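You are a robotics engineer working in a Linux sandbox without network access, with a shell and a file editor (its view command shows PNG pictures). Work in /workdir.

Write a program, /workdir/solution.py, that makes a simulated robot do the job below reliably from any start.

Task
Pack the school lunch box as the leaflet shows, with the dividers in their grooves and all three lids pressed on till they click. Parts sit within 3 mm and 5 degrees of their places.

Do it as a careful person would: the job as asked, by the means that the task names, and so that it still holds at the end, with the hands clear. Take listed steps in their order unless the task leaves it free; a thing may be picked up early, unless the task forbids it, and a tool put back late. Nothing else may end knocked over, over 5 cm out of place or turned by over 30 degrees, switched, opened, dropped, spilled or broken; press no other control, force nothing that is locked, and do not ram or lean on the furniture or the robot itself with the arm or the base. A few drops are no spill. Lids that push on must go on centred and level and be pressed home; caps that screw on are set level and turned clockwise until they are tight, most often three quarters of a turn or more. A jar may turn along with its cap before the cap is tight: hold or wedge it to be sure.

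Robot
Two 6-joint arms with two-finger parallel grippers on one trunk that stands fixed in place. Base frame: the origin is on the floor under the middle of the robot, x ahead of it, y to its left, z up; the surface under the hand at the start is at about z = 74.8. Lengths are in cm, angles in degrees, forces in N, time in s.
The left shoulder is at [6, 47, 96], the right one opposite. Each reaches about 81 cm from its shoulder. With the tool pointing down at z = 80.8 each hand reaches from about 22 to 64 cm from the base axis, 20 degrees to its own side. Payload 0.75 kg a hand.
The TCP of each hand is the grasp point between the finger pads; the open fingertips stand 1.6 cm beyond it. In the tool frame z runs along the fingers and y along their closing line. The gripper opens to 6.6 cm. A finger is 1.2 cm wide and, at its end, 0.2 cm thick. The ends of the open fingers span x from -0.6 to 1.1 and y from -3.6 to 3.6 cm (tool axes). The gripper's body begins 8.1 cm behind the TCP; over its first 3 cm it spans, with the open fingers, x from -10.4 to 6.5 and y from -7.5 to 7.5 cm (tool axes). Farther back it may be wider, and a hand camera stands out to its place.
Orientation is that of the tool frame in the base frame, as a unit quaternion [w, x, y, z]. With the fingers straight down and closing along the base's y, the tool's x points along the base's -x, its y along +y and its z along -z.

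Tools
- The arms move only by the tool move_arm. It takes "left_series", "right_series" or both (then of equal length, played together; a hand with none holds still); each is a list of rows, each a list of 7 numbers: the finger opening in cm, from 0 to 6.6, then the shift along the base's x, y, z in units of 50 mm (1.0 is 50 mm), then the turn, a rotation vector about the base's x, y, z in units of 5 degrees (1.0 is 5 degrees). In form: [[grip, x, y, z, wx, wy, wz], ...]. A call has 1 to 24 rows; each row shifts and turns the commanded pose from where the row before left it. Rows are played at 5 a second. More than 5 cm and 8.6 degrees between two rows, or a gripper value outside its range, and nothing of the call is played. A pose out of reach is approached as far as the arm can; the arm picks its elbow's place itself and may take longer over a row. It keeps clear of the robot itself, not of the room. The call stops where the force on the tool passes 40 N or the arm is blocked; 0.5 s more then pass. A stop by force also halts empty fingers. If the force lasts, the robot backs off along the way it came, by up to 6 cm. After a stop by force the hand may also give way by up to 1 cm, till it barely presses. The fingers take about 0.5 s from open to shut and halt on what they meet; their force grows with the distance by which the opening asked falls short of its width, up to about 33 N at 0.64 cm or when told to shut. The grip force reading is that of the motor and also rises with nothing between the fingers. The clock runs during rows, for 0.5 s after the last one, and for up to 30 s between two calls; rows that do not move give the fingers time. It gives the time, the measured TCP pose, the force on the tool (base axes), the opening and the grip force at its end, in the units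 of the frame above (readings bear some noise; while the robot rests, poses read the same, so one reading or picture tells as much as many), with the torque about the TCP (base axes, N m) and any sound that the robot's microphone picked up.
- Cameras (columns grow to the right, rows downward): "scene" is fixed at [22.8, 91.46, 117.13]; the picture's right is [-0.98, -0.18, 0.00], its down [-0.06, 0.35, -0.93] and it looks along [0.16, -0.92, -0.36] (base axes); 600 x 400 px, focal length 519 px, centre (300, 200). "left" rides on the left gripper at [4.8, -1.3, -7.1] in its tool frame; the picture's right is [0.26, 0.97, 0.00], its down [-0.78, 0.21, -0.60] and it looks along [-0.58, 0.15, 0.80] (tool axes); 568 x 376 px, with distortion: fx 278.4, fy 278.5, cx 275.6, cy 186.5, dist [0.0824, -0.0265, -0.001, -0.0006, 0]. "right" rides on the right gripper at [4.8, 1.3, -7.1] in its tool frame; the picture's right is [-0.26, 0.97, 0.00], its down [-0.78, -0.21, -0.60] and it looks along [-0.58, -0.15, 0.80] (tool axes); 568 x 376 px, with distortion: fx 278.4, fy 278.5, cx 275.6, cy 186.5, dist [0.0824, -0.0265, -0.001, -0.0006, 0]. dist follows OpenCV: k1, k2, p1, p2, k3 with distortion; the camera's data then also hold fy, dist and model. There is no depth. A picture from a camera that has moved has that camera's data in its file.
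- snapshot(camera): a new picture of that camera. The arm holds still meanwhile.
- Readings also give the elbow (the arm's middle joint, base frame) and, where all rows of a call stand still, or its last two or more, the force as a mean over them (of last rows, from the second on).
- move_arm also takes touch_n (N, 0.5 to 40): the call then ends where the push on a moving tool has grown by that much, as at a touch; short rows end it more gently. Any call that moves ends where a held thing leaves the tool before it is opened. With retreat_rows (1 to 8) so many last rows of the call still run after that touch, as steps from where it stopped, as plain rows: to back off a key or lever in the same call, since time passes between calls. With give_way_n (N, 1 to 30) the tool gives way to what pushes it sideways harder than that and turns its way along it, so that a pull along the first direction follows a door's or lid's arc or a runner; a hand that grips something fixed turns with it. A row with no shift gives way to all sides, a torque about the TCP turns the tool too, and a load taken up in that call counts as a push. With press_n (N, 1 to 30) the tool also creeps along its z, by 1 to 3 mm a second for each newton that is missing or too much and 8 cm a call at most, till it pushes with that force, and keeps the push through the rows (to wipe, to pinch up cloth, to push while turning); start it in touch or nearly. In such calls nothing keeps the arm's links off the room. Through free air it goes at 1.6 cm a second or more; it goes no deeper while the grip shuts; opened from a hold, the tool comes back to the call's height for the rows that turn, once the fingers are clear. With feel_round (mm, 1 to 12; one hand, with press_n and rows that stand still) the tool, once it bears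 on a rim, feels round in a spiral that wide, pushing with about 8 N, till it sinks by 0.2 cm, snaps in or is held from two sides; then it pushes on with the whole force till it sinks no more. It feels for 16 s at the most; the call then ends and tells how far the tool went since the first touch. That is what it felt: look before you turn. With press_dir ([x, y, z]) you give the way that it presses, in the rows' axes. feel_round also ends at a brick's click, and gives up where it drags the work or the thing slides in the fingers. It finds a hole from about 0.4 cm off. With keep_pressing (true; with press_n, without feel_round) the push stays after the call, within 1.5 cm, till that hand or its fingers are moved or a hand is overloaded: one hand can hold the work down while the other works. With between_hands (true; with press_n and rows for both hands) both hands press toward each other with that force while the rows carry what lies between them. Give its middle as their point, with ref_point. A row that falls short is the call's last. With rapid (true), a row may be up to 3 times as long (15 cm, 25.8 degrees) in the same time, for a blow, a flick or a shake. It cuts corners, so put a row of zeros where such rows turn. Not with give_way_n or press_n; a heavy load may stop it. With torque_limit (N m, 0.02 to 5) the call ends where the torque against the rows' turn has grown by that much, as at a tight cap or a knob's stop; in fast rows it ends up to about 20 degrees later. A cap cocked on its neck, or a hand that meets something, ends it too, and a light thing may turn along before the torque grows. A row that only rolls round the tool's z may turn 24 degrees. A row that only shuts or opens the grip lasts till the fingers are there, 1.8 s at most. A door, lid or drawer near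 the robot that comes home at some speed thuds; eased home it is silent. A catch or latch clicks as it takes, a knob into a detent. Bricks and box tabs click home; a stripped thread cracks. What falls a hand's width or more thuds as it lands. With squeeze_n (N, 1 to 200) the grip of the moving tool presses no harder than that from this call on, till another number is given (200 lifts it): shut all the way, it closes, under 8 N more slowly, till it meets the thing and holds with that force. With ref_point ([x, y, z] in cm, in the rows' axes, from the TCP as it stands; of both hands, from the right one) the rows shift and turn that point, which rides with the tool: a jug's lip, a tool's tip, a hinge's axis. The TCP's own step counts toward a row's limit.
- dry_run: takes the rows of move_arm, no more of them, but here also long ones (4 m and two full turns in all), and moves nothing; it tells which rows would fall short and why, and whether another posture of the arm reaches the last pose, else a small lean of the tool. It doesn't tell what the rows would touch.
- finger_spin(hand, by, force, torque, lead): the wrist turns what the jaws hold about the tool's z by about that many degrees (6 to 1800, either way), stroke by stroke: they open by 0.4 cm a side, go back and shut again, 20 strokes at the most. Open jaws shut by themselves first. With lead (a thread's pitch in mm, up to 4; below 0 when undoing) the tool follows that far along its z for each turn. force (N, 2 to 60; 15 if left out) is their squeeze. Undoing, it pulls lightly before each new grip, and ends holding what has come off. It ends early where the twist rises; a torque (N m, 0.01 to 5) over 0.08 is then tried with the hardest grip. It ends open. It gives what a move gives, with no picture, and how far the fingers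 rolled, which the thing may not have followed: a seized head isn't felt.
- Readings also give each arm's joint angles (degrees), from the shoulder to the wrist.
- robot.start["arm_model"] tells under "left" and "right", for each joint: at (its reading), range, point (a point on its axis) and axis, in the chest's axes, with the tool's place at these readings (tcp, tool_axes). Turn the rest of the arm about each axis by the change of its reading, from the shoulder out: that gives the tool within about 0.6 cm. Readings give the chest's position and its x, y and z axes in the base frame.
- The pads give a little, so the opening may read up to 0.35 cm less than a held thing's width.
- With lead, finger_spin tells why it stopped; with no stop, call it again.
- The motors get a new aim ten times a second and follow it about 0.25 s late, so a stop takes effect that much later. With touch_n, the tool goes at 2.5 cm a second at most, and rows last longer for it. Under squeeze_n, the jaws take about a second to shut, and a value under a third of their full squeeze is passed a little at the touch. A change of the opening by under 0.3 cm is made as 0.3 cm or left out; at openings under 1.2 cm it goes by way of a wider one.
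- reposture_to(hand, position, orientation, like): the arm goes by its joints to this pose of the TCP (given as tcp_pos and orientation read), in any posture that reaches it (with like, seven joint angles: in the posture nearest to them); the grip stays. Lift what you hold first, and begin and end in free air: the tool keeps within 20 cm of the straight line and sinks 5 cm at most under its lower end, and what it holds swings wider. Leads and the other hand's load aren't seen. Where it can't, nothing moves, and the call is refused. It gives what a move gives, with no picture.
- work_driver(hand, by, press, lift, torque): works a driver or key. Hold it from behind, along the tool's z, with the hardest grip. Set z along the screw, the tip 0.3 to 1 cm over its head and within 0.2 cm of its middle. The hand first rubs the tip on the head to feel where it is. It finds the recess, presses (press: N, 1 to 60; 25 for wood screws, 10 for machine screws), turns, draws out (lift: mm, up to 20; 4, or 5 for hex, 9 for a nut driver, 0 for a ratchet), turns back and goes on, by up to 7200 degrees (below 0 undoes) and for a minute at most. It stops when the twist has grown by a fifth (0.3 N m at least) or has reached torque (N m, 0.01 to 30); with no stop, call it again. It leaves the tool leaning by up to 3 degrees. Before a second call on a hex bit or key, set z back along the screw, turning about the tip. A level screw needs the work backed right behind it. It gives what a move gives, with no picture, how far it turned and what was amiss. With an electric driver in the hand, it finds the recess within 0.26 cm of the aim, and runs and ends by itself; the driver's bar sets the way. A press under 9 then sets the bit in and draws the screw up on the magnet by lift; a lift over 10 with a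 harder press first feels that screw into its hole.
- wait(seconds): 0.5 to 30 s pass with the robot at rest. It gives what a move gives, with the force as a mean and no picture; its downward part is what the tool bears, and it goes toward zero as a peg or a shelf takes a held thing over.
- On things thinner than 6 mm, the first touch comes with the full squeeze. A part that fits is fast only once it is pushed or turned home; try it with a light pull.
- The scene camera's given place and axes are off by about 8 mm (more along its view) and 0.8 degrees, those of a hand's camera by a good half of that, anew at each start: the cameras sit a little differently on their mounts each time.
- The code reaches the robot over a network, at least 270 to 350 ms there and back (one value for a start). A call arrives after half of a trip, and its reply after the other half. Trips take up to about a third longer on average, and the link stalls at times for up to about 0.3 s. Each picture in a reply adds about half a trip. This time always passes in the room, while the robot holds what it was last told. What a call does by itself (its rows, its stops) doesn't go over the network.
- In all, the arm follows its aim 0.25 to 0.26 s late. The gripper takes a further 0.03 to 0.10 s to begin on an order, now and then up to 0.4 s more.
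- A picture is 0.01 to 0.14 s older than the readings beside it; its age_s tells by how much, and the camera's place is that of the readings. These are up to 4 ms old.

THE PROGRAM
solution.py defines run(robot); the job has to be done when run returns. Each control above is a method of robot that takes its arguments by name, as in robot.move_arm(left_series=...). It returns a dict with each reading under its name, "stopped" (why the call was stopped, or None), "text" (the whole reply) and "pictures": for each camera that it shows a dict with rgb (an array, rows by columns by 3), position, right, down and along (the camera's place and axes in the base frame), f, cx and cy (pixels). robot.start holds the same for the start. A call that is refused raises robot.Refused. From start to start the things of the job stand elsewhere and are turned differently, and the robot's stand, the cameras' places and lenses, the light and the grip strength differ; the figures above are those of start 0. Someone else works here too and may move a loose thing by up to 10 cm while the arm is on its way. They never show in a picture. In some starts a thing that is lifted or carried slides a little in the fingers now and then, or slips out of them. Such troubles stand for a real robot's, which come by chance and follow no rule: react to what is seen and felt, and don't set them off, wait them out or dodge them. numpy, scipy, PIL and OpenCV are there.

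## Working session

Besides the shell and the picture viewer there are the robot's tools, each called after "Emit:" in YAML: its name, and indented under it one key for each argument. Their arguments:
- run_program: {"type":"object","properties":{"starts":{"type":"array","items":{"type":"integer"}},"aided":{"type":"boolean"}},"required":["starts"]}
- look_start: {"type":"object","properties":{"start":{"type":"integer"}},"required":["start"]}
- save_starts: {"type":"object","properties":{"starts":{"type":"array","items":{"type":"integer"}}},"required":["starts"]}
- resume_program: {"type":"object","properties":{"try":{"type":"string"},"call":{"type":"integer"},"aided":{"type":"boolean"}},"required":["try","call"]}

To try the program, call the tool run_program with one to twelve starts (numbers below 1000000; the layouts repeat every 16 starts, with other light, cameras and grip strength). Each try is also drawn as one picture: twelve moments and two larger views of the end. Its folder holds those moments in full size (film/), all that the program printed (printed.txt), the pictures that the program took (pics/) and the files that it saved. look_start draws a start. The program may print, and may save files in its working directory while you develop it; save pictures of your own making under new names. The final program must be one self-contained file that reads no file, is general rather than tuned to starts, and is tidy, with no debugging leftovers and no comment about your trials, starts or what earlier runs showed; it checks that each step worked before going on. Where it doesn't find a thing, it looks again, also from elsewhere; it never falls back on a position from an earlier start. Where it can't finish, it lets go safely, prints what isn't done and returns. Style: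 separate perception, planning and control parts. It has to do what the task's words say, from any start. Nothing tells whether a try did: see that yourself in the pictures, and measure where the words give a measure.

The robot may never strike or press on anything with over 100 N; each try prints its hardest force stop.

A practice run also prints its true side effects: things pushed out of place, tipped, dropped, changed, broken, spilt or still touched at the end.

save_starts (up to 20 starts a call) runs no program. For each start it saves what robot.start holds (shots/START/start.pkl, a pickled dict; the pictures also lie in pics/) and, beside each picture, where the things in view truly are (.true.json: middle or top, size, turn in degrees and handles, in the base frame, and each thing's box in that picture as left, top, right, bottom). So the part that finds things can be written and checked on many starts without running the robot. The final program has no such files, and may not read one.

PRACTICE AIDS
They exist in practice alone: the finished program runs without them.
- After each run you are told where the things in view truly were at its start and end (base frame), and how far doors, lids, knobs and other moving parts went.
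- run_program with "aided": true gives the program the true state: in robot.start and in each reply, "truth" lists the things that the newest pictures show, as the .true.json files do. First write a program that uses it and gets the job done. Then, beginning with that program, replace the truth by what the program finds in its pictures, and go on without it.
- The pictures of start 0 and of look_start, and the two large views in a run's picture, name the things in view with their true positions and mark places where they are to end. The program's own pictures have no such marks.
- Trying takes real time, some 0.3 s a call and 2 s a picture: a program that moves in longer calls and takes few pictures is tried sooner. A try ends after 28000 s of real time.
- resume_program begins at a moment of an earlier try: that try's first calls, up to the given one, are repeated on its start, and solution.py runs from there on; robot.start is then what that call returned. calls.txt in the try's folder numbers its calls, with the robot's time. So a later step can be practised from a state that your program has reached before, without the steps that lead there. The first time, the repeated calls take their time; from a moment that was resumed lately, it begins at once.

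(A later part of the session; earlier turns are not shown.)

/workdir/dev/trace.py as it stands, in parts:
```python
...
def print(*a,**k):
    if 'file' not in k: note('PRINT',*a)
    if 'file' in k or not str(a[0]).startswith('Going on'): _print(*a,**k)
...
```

Emit:
run_program:
  starts: [193,197,198,199,200,201,202,203,204,205]
  aided: false

```text
start 193: the program ran to its end; ended at 2156 s after 929 calls; force stops 0; side effects: none; picture: runs/031_start193/film.png
truly, at the start (base frame, cm): teal lunch box middle [46.2, 13.8, 77.1], turned -90.0 degrees; long divider middle [34.7, 48.8, 78.0], turned 0.0 degrees; short divider middle [34.4, 34.6, 78.0], turned 0.0 degrees; long divider middle [39.0, 48.8, 78.0], turned 0.0 degrees; short divider middle [38.7, 34.6, 78.0], turned 0.0 degrees; freezer block middle [56.5, -10.6, 76.8], turned 0.0 degrees; sandwich quarter middle [31.6, -3.4, 77.4], turned -43.0 degrees; sandwich quarter middle [30.5, -31.3, 77.1], turned 174.0 degrees; purple snack pot middle [48.0, -6.6, 78.5], turned -90.0 degrees; yellow snack pot middle [48.0, -16.4, 78.5], turned -90.0 degrees; satsuma middle [40.6, -12.1, 78.0], turned -90.0 degrees; chocolate muffin middle [32.3, -16.7, 78.3], turned -159.0 degrees; purple pot lid middle [56.6, -26.2, 76.6], turned -90.0 degrees; yellow pot lid middle [48.1, -26.2, 76.6], turned -90.0 degrees; lunch box lid middle [51.4, 43.8, 78.5], turned -90.0 degrees; grey snack board middle [45.2, -16.4, 75.4], turned -90.0 degrees
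truly, at the end (base frame, cm): teal lunch box middle [37.6, 16.5, 77.1], turned -90.0 degrees; long divider middle [37.6, 20.4, 77.2], turned 90.0 degrees; short divider middle [37.6, 23.7, 77.2], turned 0.0 degrees; long divider middle [37.6, 12.7, 77.2], turned -90.0 degrees; short divider middle [37.6, 9.4, 77.2], turned 1.0 degrees; freezer block middle [37.6, 16.7, 76.0], turned 91.0 degrees; sandwich quarter middle [41.1, 16.6, 78.2], turned 90.0 degrees; sandwich quarter middle [34.2, 16.5, 78.2], turned -90.0 degrees; purple snack pot middle [41.3, 23.7, 77.7], turned -133.0 degrees; yellow snack pot middle [33.7, 23.8, 77.7], turned -42.0 degrees; satsuma middle [33.8, 9.5, 77.2], turned -43.0 degrees; chocolate muffin middle [41.4, 9.5, 77.5], turned -111.0 degrees; purple pot lid middle [41.3, 23.7, 80.2], turned -58.0 degrees; yellow pot lid middle [33.7, 23.8, 80.2], turned -73.0 degrees; lunch box lid middle [37.6, 16.5, 81.1], turned -90.0 degrees; white draining board middle [46.3, 43.8, 76.0], turned -90.0 degrees
The lunch box is packed and closed.

start 197: the program ran to its end; ended at 1989 s after 853 calls; force stops 0; side effects: none; picture: runs/031_start197/film.png
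truly, at the start (base frame, cm): teal lunch box middle [46.2, 3.8, 77.1], turned -90.0 degrees; long divider middle [34.7, 38.8, 78.0], turned 0.0 degrees; short divider middle [34.4, 24.6, 78.0], turned 0.0 degrees; long divider middle [39.0, 38.8, 78.0], turned 0.0 degrees; short divider middle [38.7, 24.6, 78.0], turned 0.0 degrees; freezer block middle [56.2, -20.8, 76.8], turned 3.0 degrees; sandwich quarter middle [31.0, -14.8, 77.4], turned -8.0 degrees; sandwich quarter middle [34.7, -38.1, 77.4], turned -87.0 degrees; purple snack pot middle [47.6, -17.2, 78.5], turned -87.0 degrees; yellow snack pot middle [48.0, -27.0, 78.5], turned -87.0 degrees; satsuma middle [28.7, -30.5, 77.0], turned 156.0 degrees; chocolate muffin middle [40.8, -31.6, 78.3], turned -87.0 degrees; purple pot lid middle [56.9, -36.4, 76.6], turned -87.0 degrees; yellow pot lid middle [48.4, -36.8, 76.6], turned -87.0 degrees; lunch box lid middle [51.4, 33.8, 78.5], turned -90.0 degrees; grey snack board middle [45.2, -27.1, 75.4], turned -87.0 degrees
truly, at the end (base frame, cm): teal lunch box middle [37.1, 3.6, 77.1], turned -89.0 degrees; long divider middle [37.1, 7.4, 77.2], turned 91.0 degrees; short divider middle [37.0, 10.8, 77.2], turned 2.0 degrees; long divider middle [37.2, -0.2, 77.2], turned -89.0 degrees; short divider middle [37.3, -3.6, 77.2], turned 1.0 degrees; freezer block middle [37.0, 3.6, 76.0], turned -89.0 degrees; sandwich quarter middle [40.5, 3.7, 78.2], turned -89.0 degrees; sandwich quarter middle [33.7, 3.5, 78.2], turned 91.0 degrees; purple snack pot middle [40.9, 10.7, 77.7], turned -29.0 degrees; satsuma middle [33.4, -3.6, 77.2], turned 40.0 degrees; chocolate muffin middle [41.0, -3.4, 77.5], turned -71.0 degrees; purple pot lid middle [40.9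, 10.7, 80.2], turned 1.0 degrees; yellow pot lid middle [33.1, 10.6, 80.3], turned 4.0 degrees; lunch box lid middle [37.1, 3.6, 81.2], turned -89.0 degrees; white draining board middle [46.2, 33.8, 76.0], turned -90.0 degrees; grey snack board middle [45.2, -27.1, 75.4], turned -87.0 degrees
Going on after a mishap: the box lid isn't where it should be.
The lunch box is packed and closed.

start 198: the program ran to its end; ended at 1807 s after 748 calls; force stops 0; side effects: none; picture: runs/031_start198/film.png
truly, at the start (base frame, cm): teal lunch box middle [46.2, 3.8, 77.1], turned -90.0 degrees; long divider middle [33.8, 41.2, 78.0], turned 3.0 degrees; short divider middle [34.2, 27.0, 78.0], turned 3.0 degrees; long divider middle [38.1, 41.4, 78.0], turned 3.0 degrees; short divider middle [38.5, 27.2, 78.0], turned 3.0 degrees; freezer block middle [57.5, -20.4, 76.8], turned 0.0 degrees; sandwich quarter middle [33.4, -12.9, 77.4], turned 52.0 degrees; sandwich quarter middle [32.7, -39.5, 77.4], turned 34.0 degrees; purple snack pot middle [49.0, -16.4, 78.5], turned -90.0 degrees; yellow snack pot middle [49.0, -26.2, 78.5], turned -90.0 degrees; satsuma middle [33.7, -23.9, 78.0], turned -122.0 degrees; chocolate muffin middle [41.6, -30.5, 78.3], turned -90.0 degrees; purple pot lid middle [57.5, -36.0, 76.6], turned -90.0 degrees; yellow pot lid middle [49.0, -36.0, 76.6], turned -90.0 degrees; lunch box lid middle [50.8, 37.0, 78.5], turned -87.0 degrees; grey snack board middle [46.2, -26.2, 75.4], turned -90.0 degrees
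truly, at the end (base frame, cm): teal lunch box middle [37.1, 1.0, 77.1], turned -88.0 degrees; long divider middle [37.2, -2.9, 77.2], turned -88.0 degrees; short divider middle [36.8, 8.1, 77.2], turned 3.0 degrees; long divider middle [36.9, 4.8, 77.2], turned 92.0 degrees; short divider middle [37.3, -6.1, 77.2], turned 3.0 degrees; freezer block middle [37.1, 1.0, 76.0], turned -88.0 degrees; sandwich quarter middle [40.6, 1.0, 78.2], turned 93.0 degrees; sandwich quarter middle [33.5, 0.8, 78.2], turned -88.0 degrees; purple snack pot middle [40.6, 8.3, 77.7], turned -88.0 degrees; satsuma middle [33.5, -6.3, 77.2], turned -120.0 degrees; chocolate muffin middle [41.2, -6.0, 77.5], turned -58.0 degrees; purple pot lid middle [40.6, 8.3, 80.2], turned 3.0 degrees; yellow pot lid middle [33.0, 7.9, 80.2], turned -85.0 degrees; lunch box lid middle [37.1, 1.0, 81.1], turned -88.0 degrees; white draining board middle [45.6, 36.8, 76.0], turned -87.0 degrees; grey snack board middle [46.2, -26.2, 75.4], turned -90.0 degrees
Going on after a mishap: the lunch box isn't where it should be.
The lunch box is packed and closed.

start 199: the program ran to its end; ended at 1844 s after 781 calls; force stops 0; side effects: none; picture: runs/031_start199/film.png
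truly, at the start (base frame, cm): teal lunch box middle [46.2, 3.8, 77.1], turned -90.0 degrees; long divider middle [34.7, 38.8, 78.0], turned 0.0 degrees; short divider middle [34.4, 24.6, 78.0], turned 0.0 degrees; long divider middle [39.0, 38.8, 78.0], turned 0.0 degrees; short divider middle [38.7, 24.6, 78.0], turned 0.0 degrees; freezer block middle [56.8, -21.2, 76.8], turned -1.0 degrees; sandwich quarter middle [32.4, -6.5, 76.2], turned -47.0 degrees; sandwich quarter middle [29.4, -37.5, 77.0], turned 179.0 degrees; purple snack pot middle [48.4, -17.1, 78.5], turned -91.0 degrees; yellow snack pot middle [48.3, -26.9, 78.5], turned -91.0 degrees; satsuma middle [31.6, -26.7, 78.0], turned -85.0 degrees; chocolate muffin middle [40.8, -31.1, 78.3], turned -91.0 degrees; purple pot lid middle [56.6, -36.8, 76.6], turned -91.0 degrees; yellow pot lid middle [48.1, -36.7, 76.6], turned -91.0 degrees; lunch box lid middle [51.4, 33.8, 78.5], turned -90.0 degrees; white draining board middle [46.2, 33.8, 76.0], turned -90.0 degrees
truly, at the end (base frame, cm): teal lunch box middle [37.5, -1.0, 77.1], turned -89.0 degrees; long divider middle [37.5, -4.9, 77.2], turned -89.0 degrees; short divider middle [37.4, 6.1, 77.2], turned 1.0 degrees; long divider middle [37.5, 2.8, 77.2], turned 91.0 degrees; short divider middle [37.6, -8.1, 77.2], turned 1.0 degrees; freezer block middle [37.4, -1.1, 76.0], turned -89.0 degrees; sandwich quarter middle [40.9, -1.0, 78.2], turned -89.0 degrees; sandwich quarter middle [34.0, -1.1, 78.2], turned -88.0 degrees; purple snack pot middle [41.2, 6.3, 77.7], turned -92.0 degrees; satsuma middle [33.8, -8.3, 77.2], turned -82.0 degrees; chocolate muffin middle [41.3, -8.0, 77.5], turned -58.0 degrees; purple pot lid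 middle [41.2, 6.3, 80.2], turned 5.0 degrees; yellow pot lid middle [33.7, 6.0, 80.2], turned -75.0 degrees; lunch box lid middle [37.5, -1.0, 81.1], turned -89.0 degrees; white draining board middle [46.1, 33.8, 76.0], turned -90.0 degrees; grey snack board middle [45.5, -26.8, 75.4], turned -91.0 degrees
Going on after a mishap: the short divider missed its grooves.
The lunch box is packed and closed.

start 200: the program ran to its end; ended at 2177 s after 914 calls; force stops 0; side effects: none; picture: runs/031_start200/film.png
truly, at the start (base frame, cm): teal lunch box middle [46.2, 3.8, 77.1], turned -90.0 degrees; long divider middle [34.7, 38.8, 78.0], turned 0.0 degrees; short divider middle [34.4, 24.6, 78.0], turned 0.0 degrees; long divider middle [39.0, 38.8, 78.0], turned 0.0 degrees; short divider middle [38.7, 24.6, 78.0], turned 0.0 degrees; freezer block middle [57.5, -20.4, 76.8], turned 0.0 degrees; sandwich quarter middle [35.2, -15.7, 77.4], turned -90.0 degrees; sandwich quarter middle [30.2, -40.2, 77.0], turned 4.0 degrees; purple snack pot middle [30.4, -1.8, 77.3], turned 75.0 degrees; yellow snack pot middle [49.0, -26.2, 78.5], turned -90.0 degrees; satsuma middle [41.6, -21.9, 78.0], turned -90.0 degrees; chocolate muffin middle [41.6, -30.5, 78.3], turned -90.0 degrees; purple pot lid middle [57.5, -36.0, 76.6], turned -90.0 degrees; yellow pot lid middle [32.5, -25.0, 76.6], turned 17.0 degrees; lunch box lid middle [51.4, 33.8, 78.5], turned -90.0 degrees; grey snack board middle [46.2, -26.2, 75.4], turned -90.0 degrees
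truly, at the end (base frame, cm): teal lunch box middle [37.9, 0.7, 77.1], turned -88.0 degrees; long divider middle [38.0, -3.2, 77.2], turned -88.0 degrees; short divider middle [37.6, 7.8, 77.2], turned 2.0 degrees; long divider middle [37.8, 4.5, 77.2], turned 92.0 degrees; short divider middle [38.1, -6.5, 77.2], turned 2.0 degrees; freezer block middle [37.8, 0.6, 76.0], turned -88.0 degrees; sandwich quarter middle [41.3, 0.8, 78.2], turned -89.0 degrees; sandwich quarter middle [34.5, 0.5, 78.2], turned 92.0 degrees; purple snack pot middle [41.5, 7.9, 77.7], turned 107.0 degrees; satsuma middle [34.4, -6.6, 77.2], turned -74.0 degrees; chocolate muffin middle [41.9, -6.3, 77.5], turned -54.0 degrees; purple pot lid middle [41.5, 7.9, 80.2], turned 2.0 degrees; yellow pot lid middle [33.8, 7.7, 80.2], turned -29.0 degrees; lunch box lid middle [37.9, 0.7, 81.1], turned -88.0 degrees; white draining board middle [46.7, 33.7, 76.0], turned -90.0 degrees; grey snack board middle [46.2, -26.2, 75.4], turned -90.0 degrees
The lunch box is packed and closed.

start 201: the program ran to its end; ended at 1728 s after 735 calls; force stops 0; side effects: none; picture: runs/031_start201/film.png
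truly, at the start (base frame, cm): teal lunch box middle [46.2, -6.2, 77.1], turned -90.0 degrees; long divider middle [34.3, 30.8, 78.0], turned -1.0 degrees; short divider middle [33.8, 16.7, 78.0], turned -1.0 degrees; long divider middle [38.6, 30.8, 78.0], turned -1.0 degrees; short divider middle [38.1, 16.6, 78.0], turned -1.0 degrees; freezer block middle [57.5, -30.4, 76.8], turned 0.0 degrees; sandwich quarter middle [31.7, -18.5, 76.2], turned -126.0 degrees; sandwich quarter middle [33.1, -48.3, 77.4], turned -120.0 degrees; purple snack pot middle [29.4, -38.6, 77.9], turned 74.0 degrees; yellow snack pot middle [49.0, -36.2, 78.5], turned -90.0 degrees; satsuma middle [33.3, -30.9, 78.0], turned -174.0 degrees; chocolate muffin middle [41.6, -40.5, 78.3], turned -90.0 degrees; purple pot lid middle [57.5, -46.0, 76.6], turned -90.0 degrees; yellow pot lid middle [49.0, -46.0, 76.6], turned -90.0 degrees; lunch box lid middle [50.9, 25.6, 78.5], turned -91.0 degrees; white draining board middle [45.7, 25.7, 76.0], turned -91.0 degrees
truly, at the end (base frame, cm): teal lunch box middle [37.9, -0.7, 77.1], turned -90.0 degrees; long divider middle [37.9, 3.2, 77.2], turned 90.0 degrees; short divider middle [37.9, 6.5, 77.2], turned 0.0 degrees; long divider middle [37.9, -4.5, 77.2], turned -90.0 degrees; short divider middle [38.0, -7.8, 77.2], turned 0.0 degrees; freezer block middle [37.7, -0.7, 76.0], turned -90.0 degrees; sandwich quarter middle [41.4, -0.7, 78.2], turned -89.0 degrees; sandwich quarter middle [34.3, -0.7, 78.2], turned -89.0 degrees; purple snack pot middle [41.7, 6.5, 77.7], turned -31.0 degrees; yellow snack pot middle [34.0, 6.4, 77.7], turned -74.0 degrees; satsuma middle [34.2, -7.9, 77.2], turned -156.0 degrees; chocolate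 muffin middle [41.7, -7.6, 77.5], turned -44.0 degrees; purple pot lid middle [41.7, 6.5, 80.2], turned 0.0 degrees; yellow pot lid middle [34.0, 6.4, 80.2], turned 1.0 degrees; lunch box lid middle [37.9, -0.7, 81.1], turned -90.0 degrees; grey snack board middle [46.2, -36.2, 75.4], turned -90.0 degrees
The lunch box is packed and closed.

start 202: the program ran to its end; ended at 2271 s after 964 calls; force stops 0; side effects: none; picture: runs/031_start202/film.png
truly, at the start (base frame, cm): teal lunch box middle [51.2, -6.2, 77.1], turned -90.0 degrees; long divider middle [39.7, 28.8, 78.0], turned 0.0 degrees; short divider middle [39.4, 14.6, 78.0], turned 0.0 degrees; long divider middle [44.0, 28.8, 78.0], turned 0.0 degrees; short divider middle [43.7, 14.6, 78.0], turned 0.0 degrees; freezer block middle [62.5, -30.4, 76.8], turned 0.0 degrees; sandwich quarter middle [37.8, -17.0, 76.2], turned -172.0 degrees; sandwich quarter middle [37.4, -51.1, 77.0], turned 90.0 degrees; purple snack pot middle [38.0, -25.0, 78.5], turned 78.0 degrees; yellow snack pot middle [54.0, -36.2, 78.5], turned -90.0 degrees; satsuma middle [46.6, -31.9, 78.0], turned -90.0 degrees; chocolate muffin middle [46.6, -40.5, 78.3], turned -90.0 degrees; purple pot lid middle [38.2, -35.6, 76.6], turned 169.0 degrees; yellow pot lid middle [54.0, -46.0, 76.6], turned -90.0 degrees; lunch box lid middle [56.4, 23.8, 78.5], turned -90.0 degrees; grey snack board middle [51.2, -36.2, 75.4], turned -90.0 degrees
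truly, at the end (base frame, cm): teal lunch box middle [42.3, -3.5, 77.1], turned -89.0 degrees; long divider middle [42.4, -7.3, 77.2], turned -89.0 degrees; short divider middle [42.1, 3.6, 77.2], turned 2.0 degrees; long divider middle [42.2, 0.3, 77.2], turned 91.0 degrees; short divider middle [42.4, -10.6, 77.2], turned 1.0 degrees; freezer block middle [42.4, -3.5, 76.0], turned -90.0 degrees; sandwich quarter middle [45.6, -3.4, 78.2], turned 90.0 degrees; sandwich quarter middle [38.7, -3.5, 78.2], turned 91.0 degrees; purple snack pot middle [45.9, 3.8, 77.7], turned 124.0 degrees; yellow snack pot middle [38.4, 3.5, 77.7], turned -13.0 degrees; satsuma middle [38.5, -10.7, 77.2], turned -58.0 degrees; chocolate muffin middle [46.3, -10.6, 77.5], turned -60.0 degrees; purple pot lid middle [45.9, 3.8, 80.2], turned -100.0 degrees; yellow pot lid middle [38.4, 3.5, 80.2], turned -58.0 degrees; lunch box lid middle [42.2, -3.5, 81.2], turned -89.0 degrees; grey snack board middle [51.2, -36.2, 75.4], turned -90.0 degrees
The lunch box is packed and closed.

start 203: the program ran to its end; ended at 1652 s after 662 calls; force stops 0; side effects: none; picture: runs/031_start203/film.png
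truly, at the start (base frame, cm): teal lunch box middle [51.2, -1.2, 77.1], turned -90.0 degrees; long divider middle [39.7, 33.8, 78.0], turned 0.0 degrees; short divider middle [39.4, 19.6, 78.0], turned 0.0 degrees; long divider middle [44.0, 33.8, 78.0], turned 0.0 degrees; short divider middle [43.7, 19.6, 78.0], turned 0.0 degrees; freezer block middle [61.8, -25.4, 76.8], turned -3.0 degrees; sandwich quarter middle [38.0, -19.3, 77.4], turned -38.0 degrees; sandwich quarter middle [37.0, -45.0, 77.0], turned 177.0 degrees; purple snack pot middle [53.5, -21.0, 78.5], turned -93.0 degrees; yellow snack pot middle [53.1, -30.8, 78.5], turned -93.0 degrees; satsuma middle [35.5, -9.3, 76.8], turned -63.0 degrees; chocolate muffin middle [35.9, -30.5, 78.3], turned -130.0 degrees; purple pot lid middle [61.1, -40.9, 76.6], turned -93.0 degrees; yellow pot lid middle [52.7, -40.6, 76.6], turned -93.0 degrees; lunch box lid middle [56.4, 28.8, 78.5], turned -90.0 degrees; white draining board middle [51.2, 28.8, 76.0], turned -90.0 degrees
truly, at the end (base frame, cm): teal lunch box middle [51.7, -0.8, 77.1], turned -92.0 degrees; long divider middle [51.6, -4.6, 77.2], turned -92.0 degrees; short divider middle [52.0, 6.4, 77.2], turned -2.0 degrees; long divider middle [51.9, 3.1, 77.2], turned 88.0 degrees; short divider middle [51.5, -7.9, 77.2], turned -2.0 degrees; freezer block middle [51.6, -0.8, 76.0], turned -92.0 degrees; sandwich quarter middle [48.2, -0.7, 78.2], turned -92.0 degrees; sandwich quarter middle [55.1, -0.9, 78.2], turned -92.0 degrees; purple snack pot middle [55.8, 6.2, 77.7], turned -34.0 degrees; yellow snack pot middle [63.1, -23.9, 78.6], turned -82.0 degrees; satsuma middle [45.4, -24.3, 78.0], turned -77.0 degrees; chocolate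 muffin middle [35.9, -30.5, 78.3], turned -130.0 degrees; purple pot lid middle [61.1, -40.9, 76.6], turned -93.0 degrees; yellow pot lid middle [52.7, -40.6, 76.6], turned -93.0 degrees; lunch box lid middle [56.4, 28.8, 78.5], turned -90.0 degrees; grey snack board middle [50.3, -30.7, 75.4], turned -93.0 degrees
Going on after a mishap: the freezer block can't be lined up with its place.
Going on after a mishap: the yellow pot slipped out of the fingers.
Going on after a mishap: the yellow pot isn't where it should be.
Going on after a mishap: the yellow pot can't be reached.
Going on after a mishap: the yellow pot can't be reached.
Going on after a mishap: the yellow pot can't be reached.
Going on after a mishap: the yellow pot can't be reached.
Going on after a mishap: the yellow pot can't be reached.
Going on after a mishap: the yellow pot can't be reached.
Going on after a mishap: the yellow pot can't be reached.
Going on after a mishap: the yellow pot can't be reached.
Going on after a mishap: the yellow pot can't be reached.
Going on after a mishap: the yellow pot can't be reached.
Going on after a mishap: the yellow pot can't be reached.
Giving up: the yellow pot can't be put in its place.
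Not done: yellow pot, purple pot lid, yellow pot lid, muffin, satsuma, box lid.

start 204: the program ran to its end; ended at 2113 s after 936 calls; force stops 0; side effects: none; picture: runs/031_start204/film.png
truly, at the start (base frame, cm): teal lunch box middle [56.2, 8.8, 77.1], turned -90.0 degrees; long divider middle [44.7, 43.8, 78.0], turned 0.0 degrees; short divider middle [44.4, 29.6, 78.0], turned 0.0 degrees; long divider middle [49.0, 43.8, 78.0], turned 0.0 degrees; short divider middle [48.7, 29.6, 78.0], turned 0.0 degrees; freezer block middle [67.5, -15.4, 76.8], turned 0.0 degrees; sandwich quarter middle [43.1, -1.9, 76.2], turned -20.0 degrees; sandwich quarter middle [43.7, -36.3, 77.1], turned 61.0 degrees; purple snack pot middle [59.0, -11.4, 78.5], turned -90.0 degrees; yellow snack pot middle [59.0, -21.2, 78.5], turned -90.0 degrees; satsuma middle [51.6, -16.9, 78.0], turned -90.0 degrees; chocolate muffin middle [42.9, -21.3, 78.3], turned 106.0 degrees; purple pot lid middle [67.5, -31.0, 76.6], turned -90.0 degrees; yellow pot lid middle [59.0, -31.0, 76.6], turned -90.0 degrees; lunch box lid middle [61.4, 38.8, 78.5], turned -90.0 degrees
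truly, at the end (base frame, cm): teal lunch box middle [46.8, 13.3, 77.1], turned -90.0 degrees; long divider middle [46.9, 9.5, 77.2], turned -90.0 degrees; short divider middle [46.8, 20.5, 77.2], turned 0.0 degrees; long divider middle [46.8, 17.1, 77.2], turned 90.0 degrees; short divider middle [46.8, 6.2, 77.2], turned 0.0 degrees; freezer block middle [46.8, 13.4, 76.0], turned -89.0 degrees; sandwich quarter middle [50.3, 13.3, 78.2], turned -89.0 degrees; sandwich quarter middle [43.3, 13.3, 78.2], turned 90.0 degrees; purple snack pot middle [50.6, 20.4, 77.7], turned -60.0 degrees; yellow snack pot middle [43.0, 20.4, 77.7], turned -105.0 degrees; satsuma middle [43.0, 6.2, 77.2], turned -59.0 degrees; chocolate muffin middle [50.7, 6.3, 77.5], turned -164.0 degrees; purple pot lid middle [50.6, 20.4, 80.3], turned -59.0 degrees; yellow pot lid middle [43.0, 20.4, 80.2], turned -13.0 degrees; lunch box lid middle [46.8, 13.3, 81.1], turned -90.0 degrees; white draining board middle [56.2, 38.8, 76.0], turned -90.0 degrees
The lunch box is packed and closed.

start 205: the program ran to its end; ended at 1771 s after 772 calls; force stops 0; side effects: none; picture: runs/031_start205/film.png
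truly, at the start (base frame, cm): teal lunch box middle [46.2, 8.8, 77.1], turned -90.0 degrees; long divider middle [34.7, 43.8, 78.0], turned 0.0 degrees; short divider middle [34.4, 29.6, 78.0], turned 0.0 degrees; long divider middle [39.0, 43.8, 78.0], turned 0.0 degrees; short divider middle [38.7, 29.6, 78.0], turned 0.0 degrees; freezer block middle [57.5, -15.4, 76.8], turned 0.0 degrees; sandwich quarter middle [33.7, -22.5, 77.4], turned -139.0 degrees; sandwich quarter middle [35.2, -31.7, 77.4], turned -90.0 degrees; purple snack pot middle [29.4, -13.7, 77.8], turned -14.0 degrees; yellow snack pot middle [49.0, -21.2, 78.5], turned -90.0 degrees; satsuma middle [32.2, -0.3, 76.8], turned 165.0 degrees; chocolate muffin middle [41.6, -25.5, 78.3], turned -90.0 degrees; purple pot lid middle [57.5, -31.0, 76.6], turned -90.0 degrees; yellow pot lid middle [49.0, -31.0, 76.6], turned -90.0 degrees; lunch box lid middle [51.4, 38.8, 78.5], turned -90.0 degrees; grey snack board middle [46.2, -21.2, 75.4], turned -90.0 degrees
truly, at the end (base frame, cm): teal lunch box middle [37.0, 4.4, 77.1], turned -90.0 degrees; long divider middle [37.0, 0.5, 77.2], turned -90.0 degrees; short divider middle [36.9, 11.6, 77.2], turned 0.0 degrees; long divider middle [37.0, 8.3, 77.2], turned 90.0 degrees; short divider middle [37.0, -2.7, 77.2], turned 0.0 degrees; freezer block middle [37.0, 4.4, 76.0], turned -90.0 degrees; sandwich quarter middle [40.6, 4.4, 78.2], turned 91.0 degrees; sandwich quarter middle [33.4, 4.5, 78.2], turned 91.0 degrees; purple snack pot middle [40.7, 11.6, 77.7], turned 5.0 degrees; satsuma middle [33.1, -2.7, 77.2], turned 147.0 degrees; chocolate muffin middle [40.9, -2.7, 77.5], turned -74.0 degrees; purple pot lid middle [40.7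, 11.6, 80.2], turned -26.0 degrees; yellow pot lid middle [33.2, 11.5, 80.3], turned 49.0 degrees; lunch box lid middle [37.0, 4.4, 81.1], turned -90.0 degrees; white draining board middle [46.2, 38.8, 76.0], turned -90.0 degrees; grey snack board middle [46.2, -21.2, 75.4], turned -90.0 degrees
Going on after a mishap: the purple pot lid isn't where it should be.
The lunch box is packed and closed.
```

```bash
cd /workdir && cat > tmp/m31.py <<'EOF'
import numpy as np
R={
193:((37.6,16.5,-90),dict(ld=[(37.6,20.4,90),(37.6,12.7,-90)],sd=[(37.6,23.7,0),(37.6,9.4,1)],fb=[(37.6,16.7,91)],sw=[(41.1,16.6,90),(34.2,16.5,-90)],pp=[(41.3,23.7)],yp=[(33.7,23.8)],sa=[(33.8,9.5)],mu=[(41.4,9.5)],lid=[(37.6,16.5,-90)])),
197:((37.1,3.6,-89),dict(ld=[(37.1,7.4,91),(37.2,-.2,-89)],sd=[(37.0,10.8,2),(37.3,-3.6,1)],fb=[(37.0,3.6,-89)],sw=[(40.5,3.7,-89),(33.7,3.5,91)],pp=[(40.9,10.7)],yp=[(33.1,10.6)],sa=[(33.4,-3.6)],mu=[(41.0,-3.4)],lid=[(37.1,3.6,-89)])),
198:((37.1,1.0,-88),dict(ld=[(37.2,-2.9,-88),(36.9,4.8,92)],sd=[(36.8,8.1,3),(37.3,-6.1,3)],fb=[(37.1,1.0,-88)],sw=[(40.6,1.0,93),(33.5,.8,-88)],pp=[(40.6,8.3)],yp=[(33.0,7.9)],sa=[(33.5,-6.3)],mu=[(41.2,-6.0)],lid=[(37.1,1.0,-88)])),
199:((37.5,-1.0,-89),dict(ld=[(37.5,-4.9,-89),(37.5,2.8,91)],sd=[(37.4,6.1,1),(37.6,-8.1,1)],fb=[(37.4,-1.1,-89)],sw=[(40.9,-1.0,-89),(34.0,-1.1,-88)],pp=[(41.2,6.3)],yp=[(33.7,6.0)],sa=[(33.8,-8.3)],mu=[(41.3,-8.0)],lid=[(37.5,-1.0,-89)])),
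200:((37.9,.7,-88),dict(ld=[(38.0,-3.2,-88),(37.8,4.5,92)],sd=[(37.6,7.8,2),(38.1,-6.5,2)],fb=[(37.8,.6,-88)],sw=[(41.3,.8,-89),(34.5,.5,92)],pp=[(41.5,7.9)],yp=[(33.8,7.7)],sa=[(34.4,-6.6)],mu=[(41.9,-6.3)],lid=[(37.9,.7,-88)])),
201:((37.9,-.7,-90),dict(ld=[(37.9,3.2,90),(37.9,-4.5,-90)],sd=[(37.9,6.5,0),(38.0,-7.8,0)],fb=[(37.7,-.7,-90)],sw=[(41.4,-.7,-89),(34.3,-.7,-89)],pp=[(41.7,6.5)],yp=[(34.0,6.4)],sa=[(34.2,-7.9)],mu=[(41.7,-7.6)],lid=[(37.9,-.7,-90)])),
202:((42.3,-3.5,-89),dict(ld=[(42.4,-7.3,-89),(42.2,.3,91)],sd=[(42.1,3.6,2),(42.4,-10.6,1)],fb=[(42.4,-3.5,-90)],sw=[(45.6,-3.4,90),(38.7,-3.5,91)],pp=[(45.9,3.8)],yp=[(38.4,3.5)],sa=[(38.5,-10.7)],mu=[(46.3,-10.6)],lid=[(42.2,-3.5,-89)])),
204:((46.8,13.3,-90),dict(ld=[(46.9,9.5,-90),(46.8,17.1,90)],sd=[(46.8,20.5,0),(46.8,6.2,0)],fb=[(46.8,13.4,-89)],sw=[(50.3,13.3,-89),(43.3,13.3,90)],pp=[(50.6,20.4)],yp=[(43.0,20.4)],sa=[(43.0,6.2)],mu=[(50.7,6.3)],lid=[(46.8,13.3,-90)])),
205:((37.0,4.4,-90),dict(ld=[(37.0,.5,-90),(37.0,8.3,90)],sd=[(36.9,11.6,0),(37.0,-2.7,0)],fb=[(37.0,4.4,-90)],sw=[(40.6,4.4,91),(33.4,4.5,91)],pp=[(40.7,11.6)],yp=[(33.2,11.5)],sa=[(33.1,-2.7)],mu=[(40.9,-2.7)],lid=[(37.0,4.4,-90)]))}
G=dict(ld=[(0,3.85),(0,-3.85)],sd=[(0,7.125),(0,-7.125)],fb=[(0,0)],sw=[(3.5,0),(-3.5,0)],pp=[(3.83,7.13)],yp=[(-3.83,7.13)],mu=[(3.83,-7.13)],sa=[(-3.83,-7.13)],lid=[(0,0)])
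for s,((bx,by,yaw),T) in R.items():
    a=np.radians(yaw+90); M=np.array([[np.cos(a),np.sin(a)],[-np.sin(a),np.cos(a)]]); out=[]; ang=0
    for k,l in T.items():
        for p in l:
            q=M@(np.array(p[:2])-(bx,by)); out.append((min(np.linalg.norm(q-g) for g in G[k])*10,k))
            if len(p)>2: ang=max(ang,abs((p[2]-yaw+45)%90-45))
    print(s,' '.join(f'{k}:{d:.1f}' for d,k in sorted(out)[::-1][:3]),'max angle',ang)
EOF
python tmp/m31.py; tail -60 runs/031_start203/calls.txt | cut -c1-150 | head -5; ls runs/031_start203/pics | wc -l
```

```text
193 fb:2.0 yp:1.8 pp:1.5 max angle 1
197 pp:1.3 sd:1.1 sw:1.1 max angle 1
198 sw:1.3 sw:1.2 yp:0.9 max angle 1
199 yp:1.7 mu:1.7 fb:1.4 max angle 1
200 fb:1.4 sw:1.3 sw:1.0 max angle 1
201 mu:2.3 fb:2.0 sa:1.5 max angle 1
202 sw:2.0 pp:1.5 sw:1.2 max angle 1
204 mu:1.5 ld:1.1 fb:1.0 max angle 1
205 pp:1.5 sw:1.4 sd:1.3 max angle 1
603 1483.5 s move_arm
604 1484.0 s snapshot
605 1490.6 s move_arm
606 1494.8 s move_arm
607 1499.1 s move_arm
426
```

View /workdir/runs/031_start203/film.png

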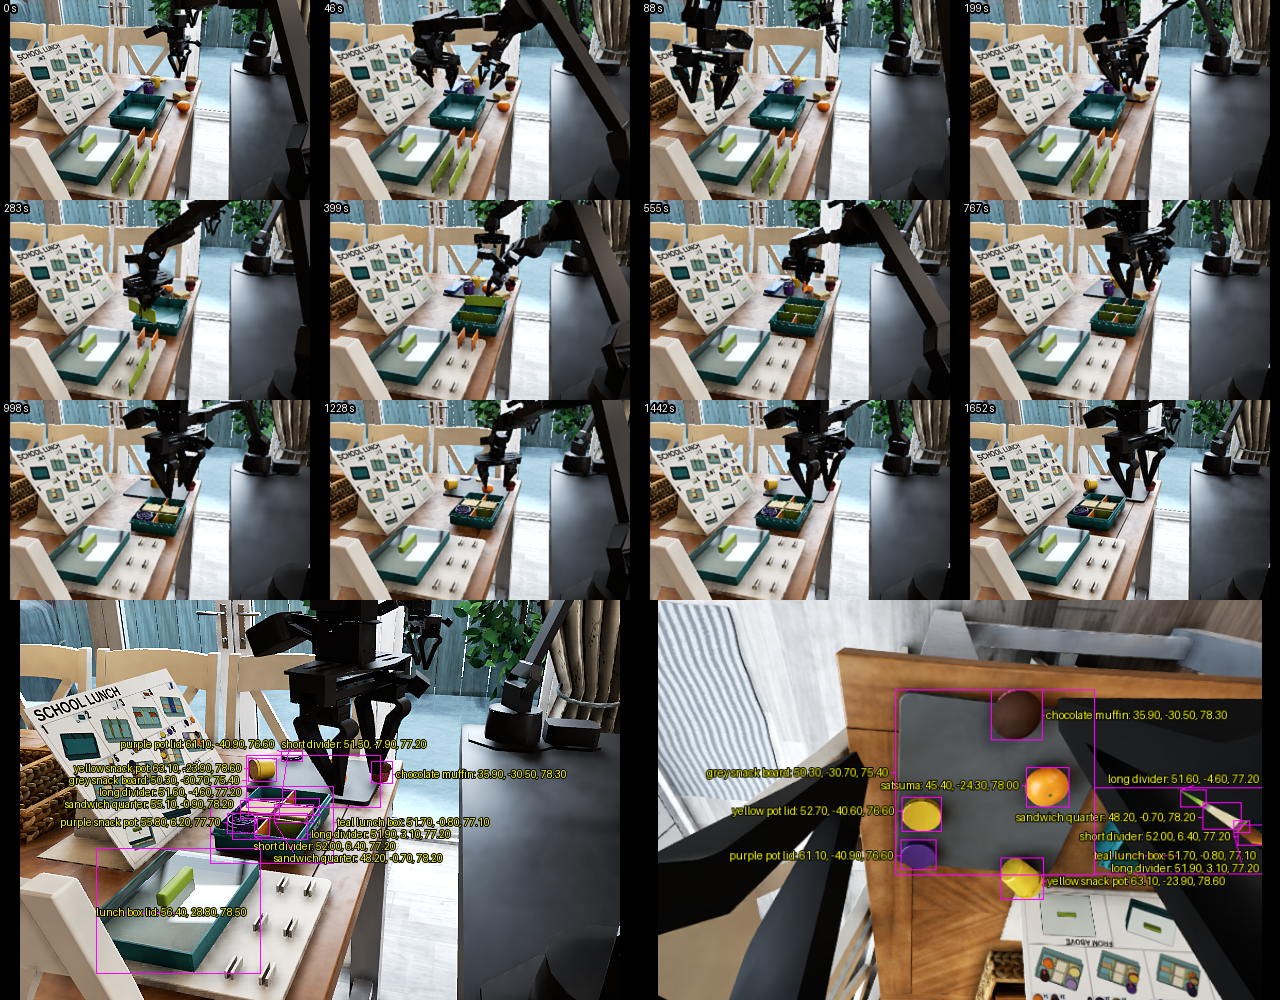

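```bash
cd /workdir && sed -n 38,144p src/e_things.py; grep -n "def recast" -A16 src/f_scene.py; grep -n "righted" src/*.py | cut -c1-170
```

```text
    return np.interp((white - ground) / (ground + 10), [0.1, 0.3], [0, 1]) * BLUE(hsv)


class Kind:
    """A kind of thing. Its frame stands on the middle of its foot; fingers close along its y.

    It looks the same after a turn by its period, and a round thing has the period 0.
    Its outline counts only above some lowest height."""

    def __init__(self, name, period, looks, body=None, soft=False, lowest=-np.inf):
        self.name, self.period, self.looks, self.soft, self.lowest = name, period, looks, soft, lowest
        self.body = body or [solid for _, solids in looks for solid in solids]
        self.packed = self.upright = self.righted = self
        self.toppled, self.frame = [], np.eye(4)
        self.wire = np.vstack([solid.wire() for solid in self.body])
        self.height = self.wire[:, 2].max()
        self.radius = np.linalg.norm(self.wire[:, :2], axis=1).max()
        self.foot = self.wire[self.wire[:, 2] < 0.3]

    def once_packed(self, lowest, looks=None):
        """Note what to go by in the box, where low edges lie in shade or against their own colour."""
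        self.packed = Kind(self.name, self.period, looks or self.looks, self.body, lowest=lowest)
        return self

    def turned(self, rotation, period, looks=None):
        """The same kind after a rotation, on its new foot. It keeps note of the upright kind and its frame."""
        looks = looks or self.looks
        points = np.vstack([solid.corners for _, solids in looks for solid in solids]) @ rotation.T
        frame = pose(-np.r_[(points.min(0) + points.max(0))[:2] / 2, points[:, 2].min()], rotation)
        kind = Kind(self.name, period, [(colour, [Solid(apply(frame, solid.corners)) for solid in solids])
                                        for colour, solids in looks])
        kind.upright, kind.righted, kind.frame = self, self, frame
        return kind

    def may_topple(self, *how):
        """Note a way to lie. From each, the thing is righted into the one noted before it."""
        kind = self.turned(*how)
        kind.righted = [self, *self.toppled][-1]
        self.toppled.append(kind)
        return kind

    @property
    def righted_frame(self):
        """The pose of the righted kind's frame in this one's."""
        return self.frame @ inverse(self.righted.frame)


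@functools.lru_cache(maxsize=None)
def squashed(kind, millimetres):
    """A soft kind as it looks between the fingers."""
    scale = np.array([1, min(millimetres / 20 / kind.wire[:, 1].max(), 1), 1])
    return Kind(kind.name, kind.period, [(colour, [Solid(solid.corners * scale) for solid in solids])
                                         for colour, solids in kind.looks])


def oval(radius, half_height, centre, lowest):
    """The profile of an ellipsoid, from a latitude up."""
    angles = np.linspace(lowest, 88, int((90 - lowest) / 12) + 2) * DEG
    return list(zip(radius * np.cos(angles), centre + half_height * np.sin(angles)))


def pot_kinds(name, colour):
    """A snack pot, its lid, and the two as one."""
    cup = lathe((2.15, 0), (2.3, 0.15), (2.53, 4.0))
    collar = lathe((2.67, 3.95), (2.77, 4.1), (2.56, 4.9), (2.46, 5.0))
    lid, lid_on = [lathe((2.83, z), (2.85, z + 1.09), (2.74, z + 1.2)) for z in (0, POT_LID_SEAT)]
    return (Kind(f"{name} pot", 0, [(colour, [cup, collar])]).once_packed(3.9),
            Kind(f"{name} pot lid", 0, [(colour, [lid])]).once_packed(0.5),
            Kind(f"closed {name} pot", 0, [(colour, [cup, collar, lid_on])]).once_packed(3.9))


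BOX = Kind("lunch box", 180, [(TEAL, [Solid(oblong(7.8, 10.8, 4.6, 0.6), oblong(7.8, 10.8, 0.3, 0.6),
                                            oblong(7.6, 10.6, 0, 0.6)), slab(8.2, 11.2, 3.45, 3.75, 0.1)])],
           [block((s * 7.5, s * 7.8), (-10.8, 10.8), (0, 4.6)) for s in (1, -1)]
           + [block((-7.8, 7.8), (s * 10.5, s * 10.8), (0, 4.6)) for s in (1, -1)]
           + [block((s * 7.8, s * 8.2), (-11.2, 11.2), (3.45, 3.75)) for s in (1, -1)]
           + [block((-8.2, 8.2), (s * 10.8, s * 11.2), (3.45, 3.75)) for s in (1, -1)])
MAT = Kind("mat", 180, [(GREY, [slab(*MAT_HALF, 0, MAT_HEIGHT, 1.0, 0.1)])])
PEGS = Kind("pair of pegs", 180, [(GREY, [block((-1.5, 1.5), (-0.6, 0.6), (0, 1.2))])])
LONG_DIVIDER = Kind("long divider", 360, [(GREEN, [slab(7.45, 0.15, 0, 4.1), block((-0.5, 0.5), (0, 0.65), (0, 3.9))])])
SHORT_DIVIDER = Kind("short divider", 180, [(ORANGE, [slab(3.3, 0.15, 0, 4.1)])])
FREEZER_BLOCK = Kind("freezer block", 180, [(BLUE, [slab(6.8, 2.7, 0, 1.55, 0.5, 0.25)])]).once_packed(0, [
    (pale_on_blue, [block((x - 0.18, x + 0.18), (-2, 2), (1.55, 1.6)) for x in 1.3 * np.arange(-4, 5)]),
    (BLUE, [slab(6.8, 2.7, 1.05, 1.55, 0.5, 0.24)])])
SANDWICH = Kind("sandwich", 180, [(bread, [slab(3.1, 2.6, 0, 2.7, 0.3, 0.1)])], soft=True)
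PURPLE_POT, PURPLE_LID, CLOSED_PURPLE_POT = pot_kinds("purple", PURPLE)
YELLOW_POT, YELLOW_LID, CLOSED_YELLOW_POT = pot_kinds("yellow", YELLOW)
MUFFIN = Kind("muffin", 0, [(BROWN, [lathe((1.85, 0), (2.55, 2.8)), lathe((2.4, 2.55), *oval(2.7, 1.7, 2.95, 0))])],
              soft=True).once_packed(2.7, [(BROWN, [lathe((2.4, 2.8), *oval(2.72, 1.7, 3.2, 0))])])
SATSUMA = Kind("satsuma", 0, [(ORANGE, [lathe(*oval(2.7, 2.25, 1.9, -57.5))])],
               soft=True).once_packed(2.0, [(ORANGE, [lathe(*oval(2.7, 2.25, 2.25, -57.5))])])
BOX_LID = Kind("box lid", 180, [(GREEN, [slab(4.0, 0.75, 3.0, 5.0, 0.3, 0.15)]),
                                (PALE_TEAL, [slab(11.15, 8.15, 0, 3.0, 0.15)])]).once_packed(2.0)

LYING_LONG_DIVIDER = LONG_DIVIDER.may_topple(turn(X * -90), 180, [(GREEN, LONG_DIVIDER.body[:1])])
LYING_SHORT_DIVIDER = SHORT_DIVIDER.may_topple(turn(X * -90), 180)
LYING_CUPS = [kind.may_topple(about_y(tilt), 360) for kind, tilt in [(PURPLE_POT, 83), (YELLOW_POT, 83), (MUFFIN, 74)]]
UPTURNED_POTS = [kind.may_topple(about_y(180), 0) for kind in (PURPLE_POT, YELLOW_POT)]
CROSSWISE_SANDWICH = SANDWICH.turned(about_z(90), 180)

DIVIDERS = (LONG_DIVIDER, SHORT_DIVIDER)
LYING_DIVIDERS = (LYING_LONG_DIVIDER, LYING_SHORT_DIVIDER)
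LIDS = (PURPLE_LID, YELLOW_LID, BOX_LID)

FINGERTIP = np.array([0.45, 0.0, 1.6])


251:    def recast(self, thing, kind):
252-        """Describe a thing by another kind with the same upright one."""
253-        self.belief.displace(thing, thing.kind.frame @ inverse(kind.frame))
254-        thing.kind = kind
255-
256-    def on_table(self, places):
257-        return (places[..., 0] > self.near_edge - 1.5) & (places[..., 0] < self.far_edge)
258-
259-    def settle_mats(self, table_map):
260-        """Take the two mats and the room to work in from a map; False if it doesn't show them well."""
261-        found = [table_map.mat(self.box.place, sign) for sign in (1, -1)]
262-        if min(score for _, score in found) < 0.8:
263-            return False
264-        for mat, (at, _) in zip(self.mats, found):
265-            mat.local, mat.sightings = at, 1
266-        self.near_edge = table_map.near_edge(self.mats)
267-        self.far_edge = max(apply(mat.pose, MAT.foot)[:, 0].max() for mat in self.mats) + 3
src/e_things.py:50:        self.packed = self.upright = self.righted = self
src/e_things.py:69:        kind.upright, kind.righted, kind.frame = self, self, frame
src/e_things.py:73:        """Note a way to lie. From each, the thing is righted into the one noted before it."""
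src/e_things.py:75:        kind.righted = [self, *self.toppled][-1]
src/e_things.py:80:    def righted_frame(self):
src/e_things.py:81:        """The pose of the righted kind's frame in this one's."""
src/e_things.py:82:        return self.frame @ inverse(self.righted.frame)
src/g_planning.py:184:            costs[-1] += lean_cost(slant_of(inverse(kind.righted_frame) @ poses[-1]))
src/g_planning.py:489:    kind = stood.kind = thing.kind.righted
src/g_planning.py:501:    ends = poses @ inverse(thing.kind.righted_frame)
src/j_job.py:242:            self.scene.recast(thing, thing.kind.righted)
```

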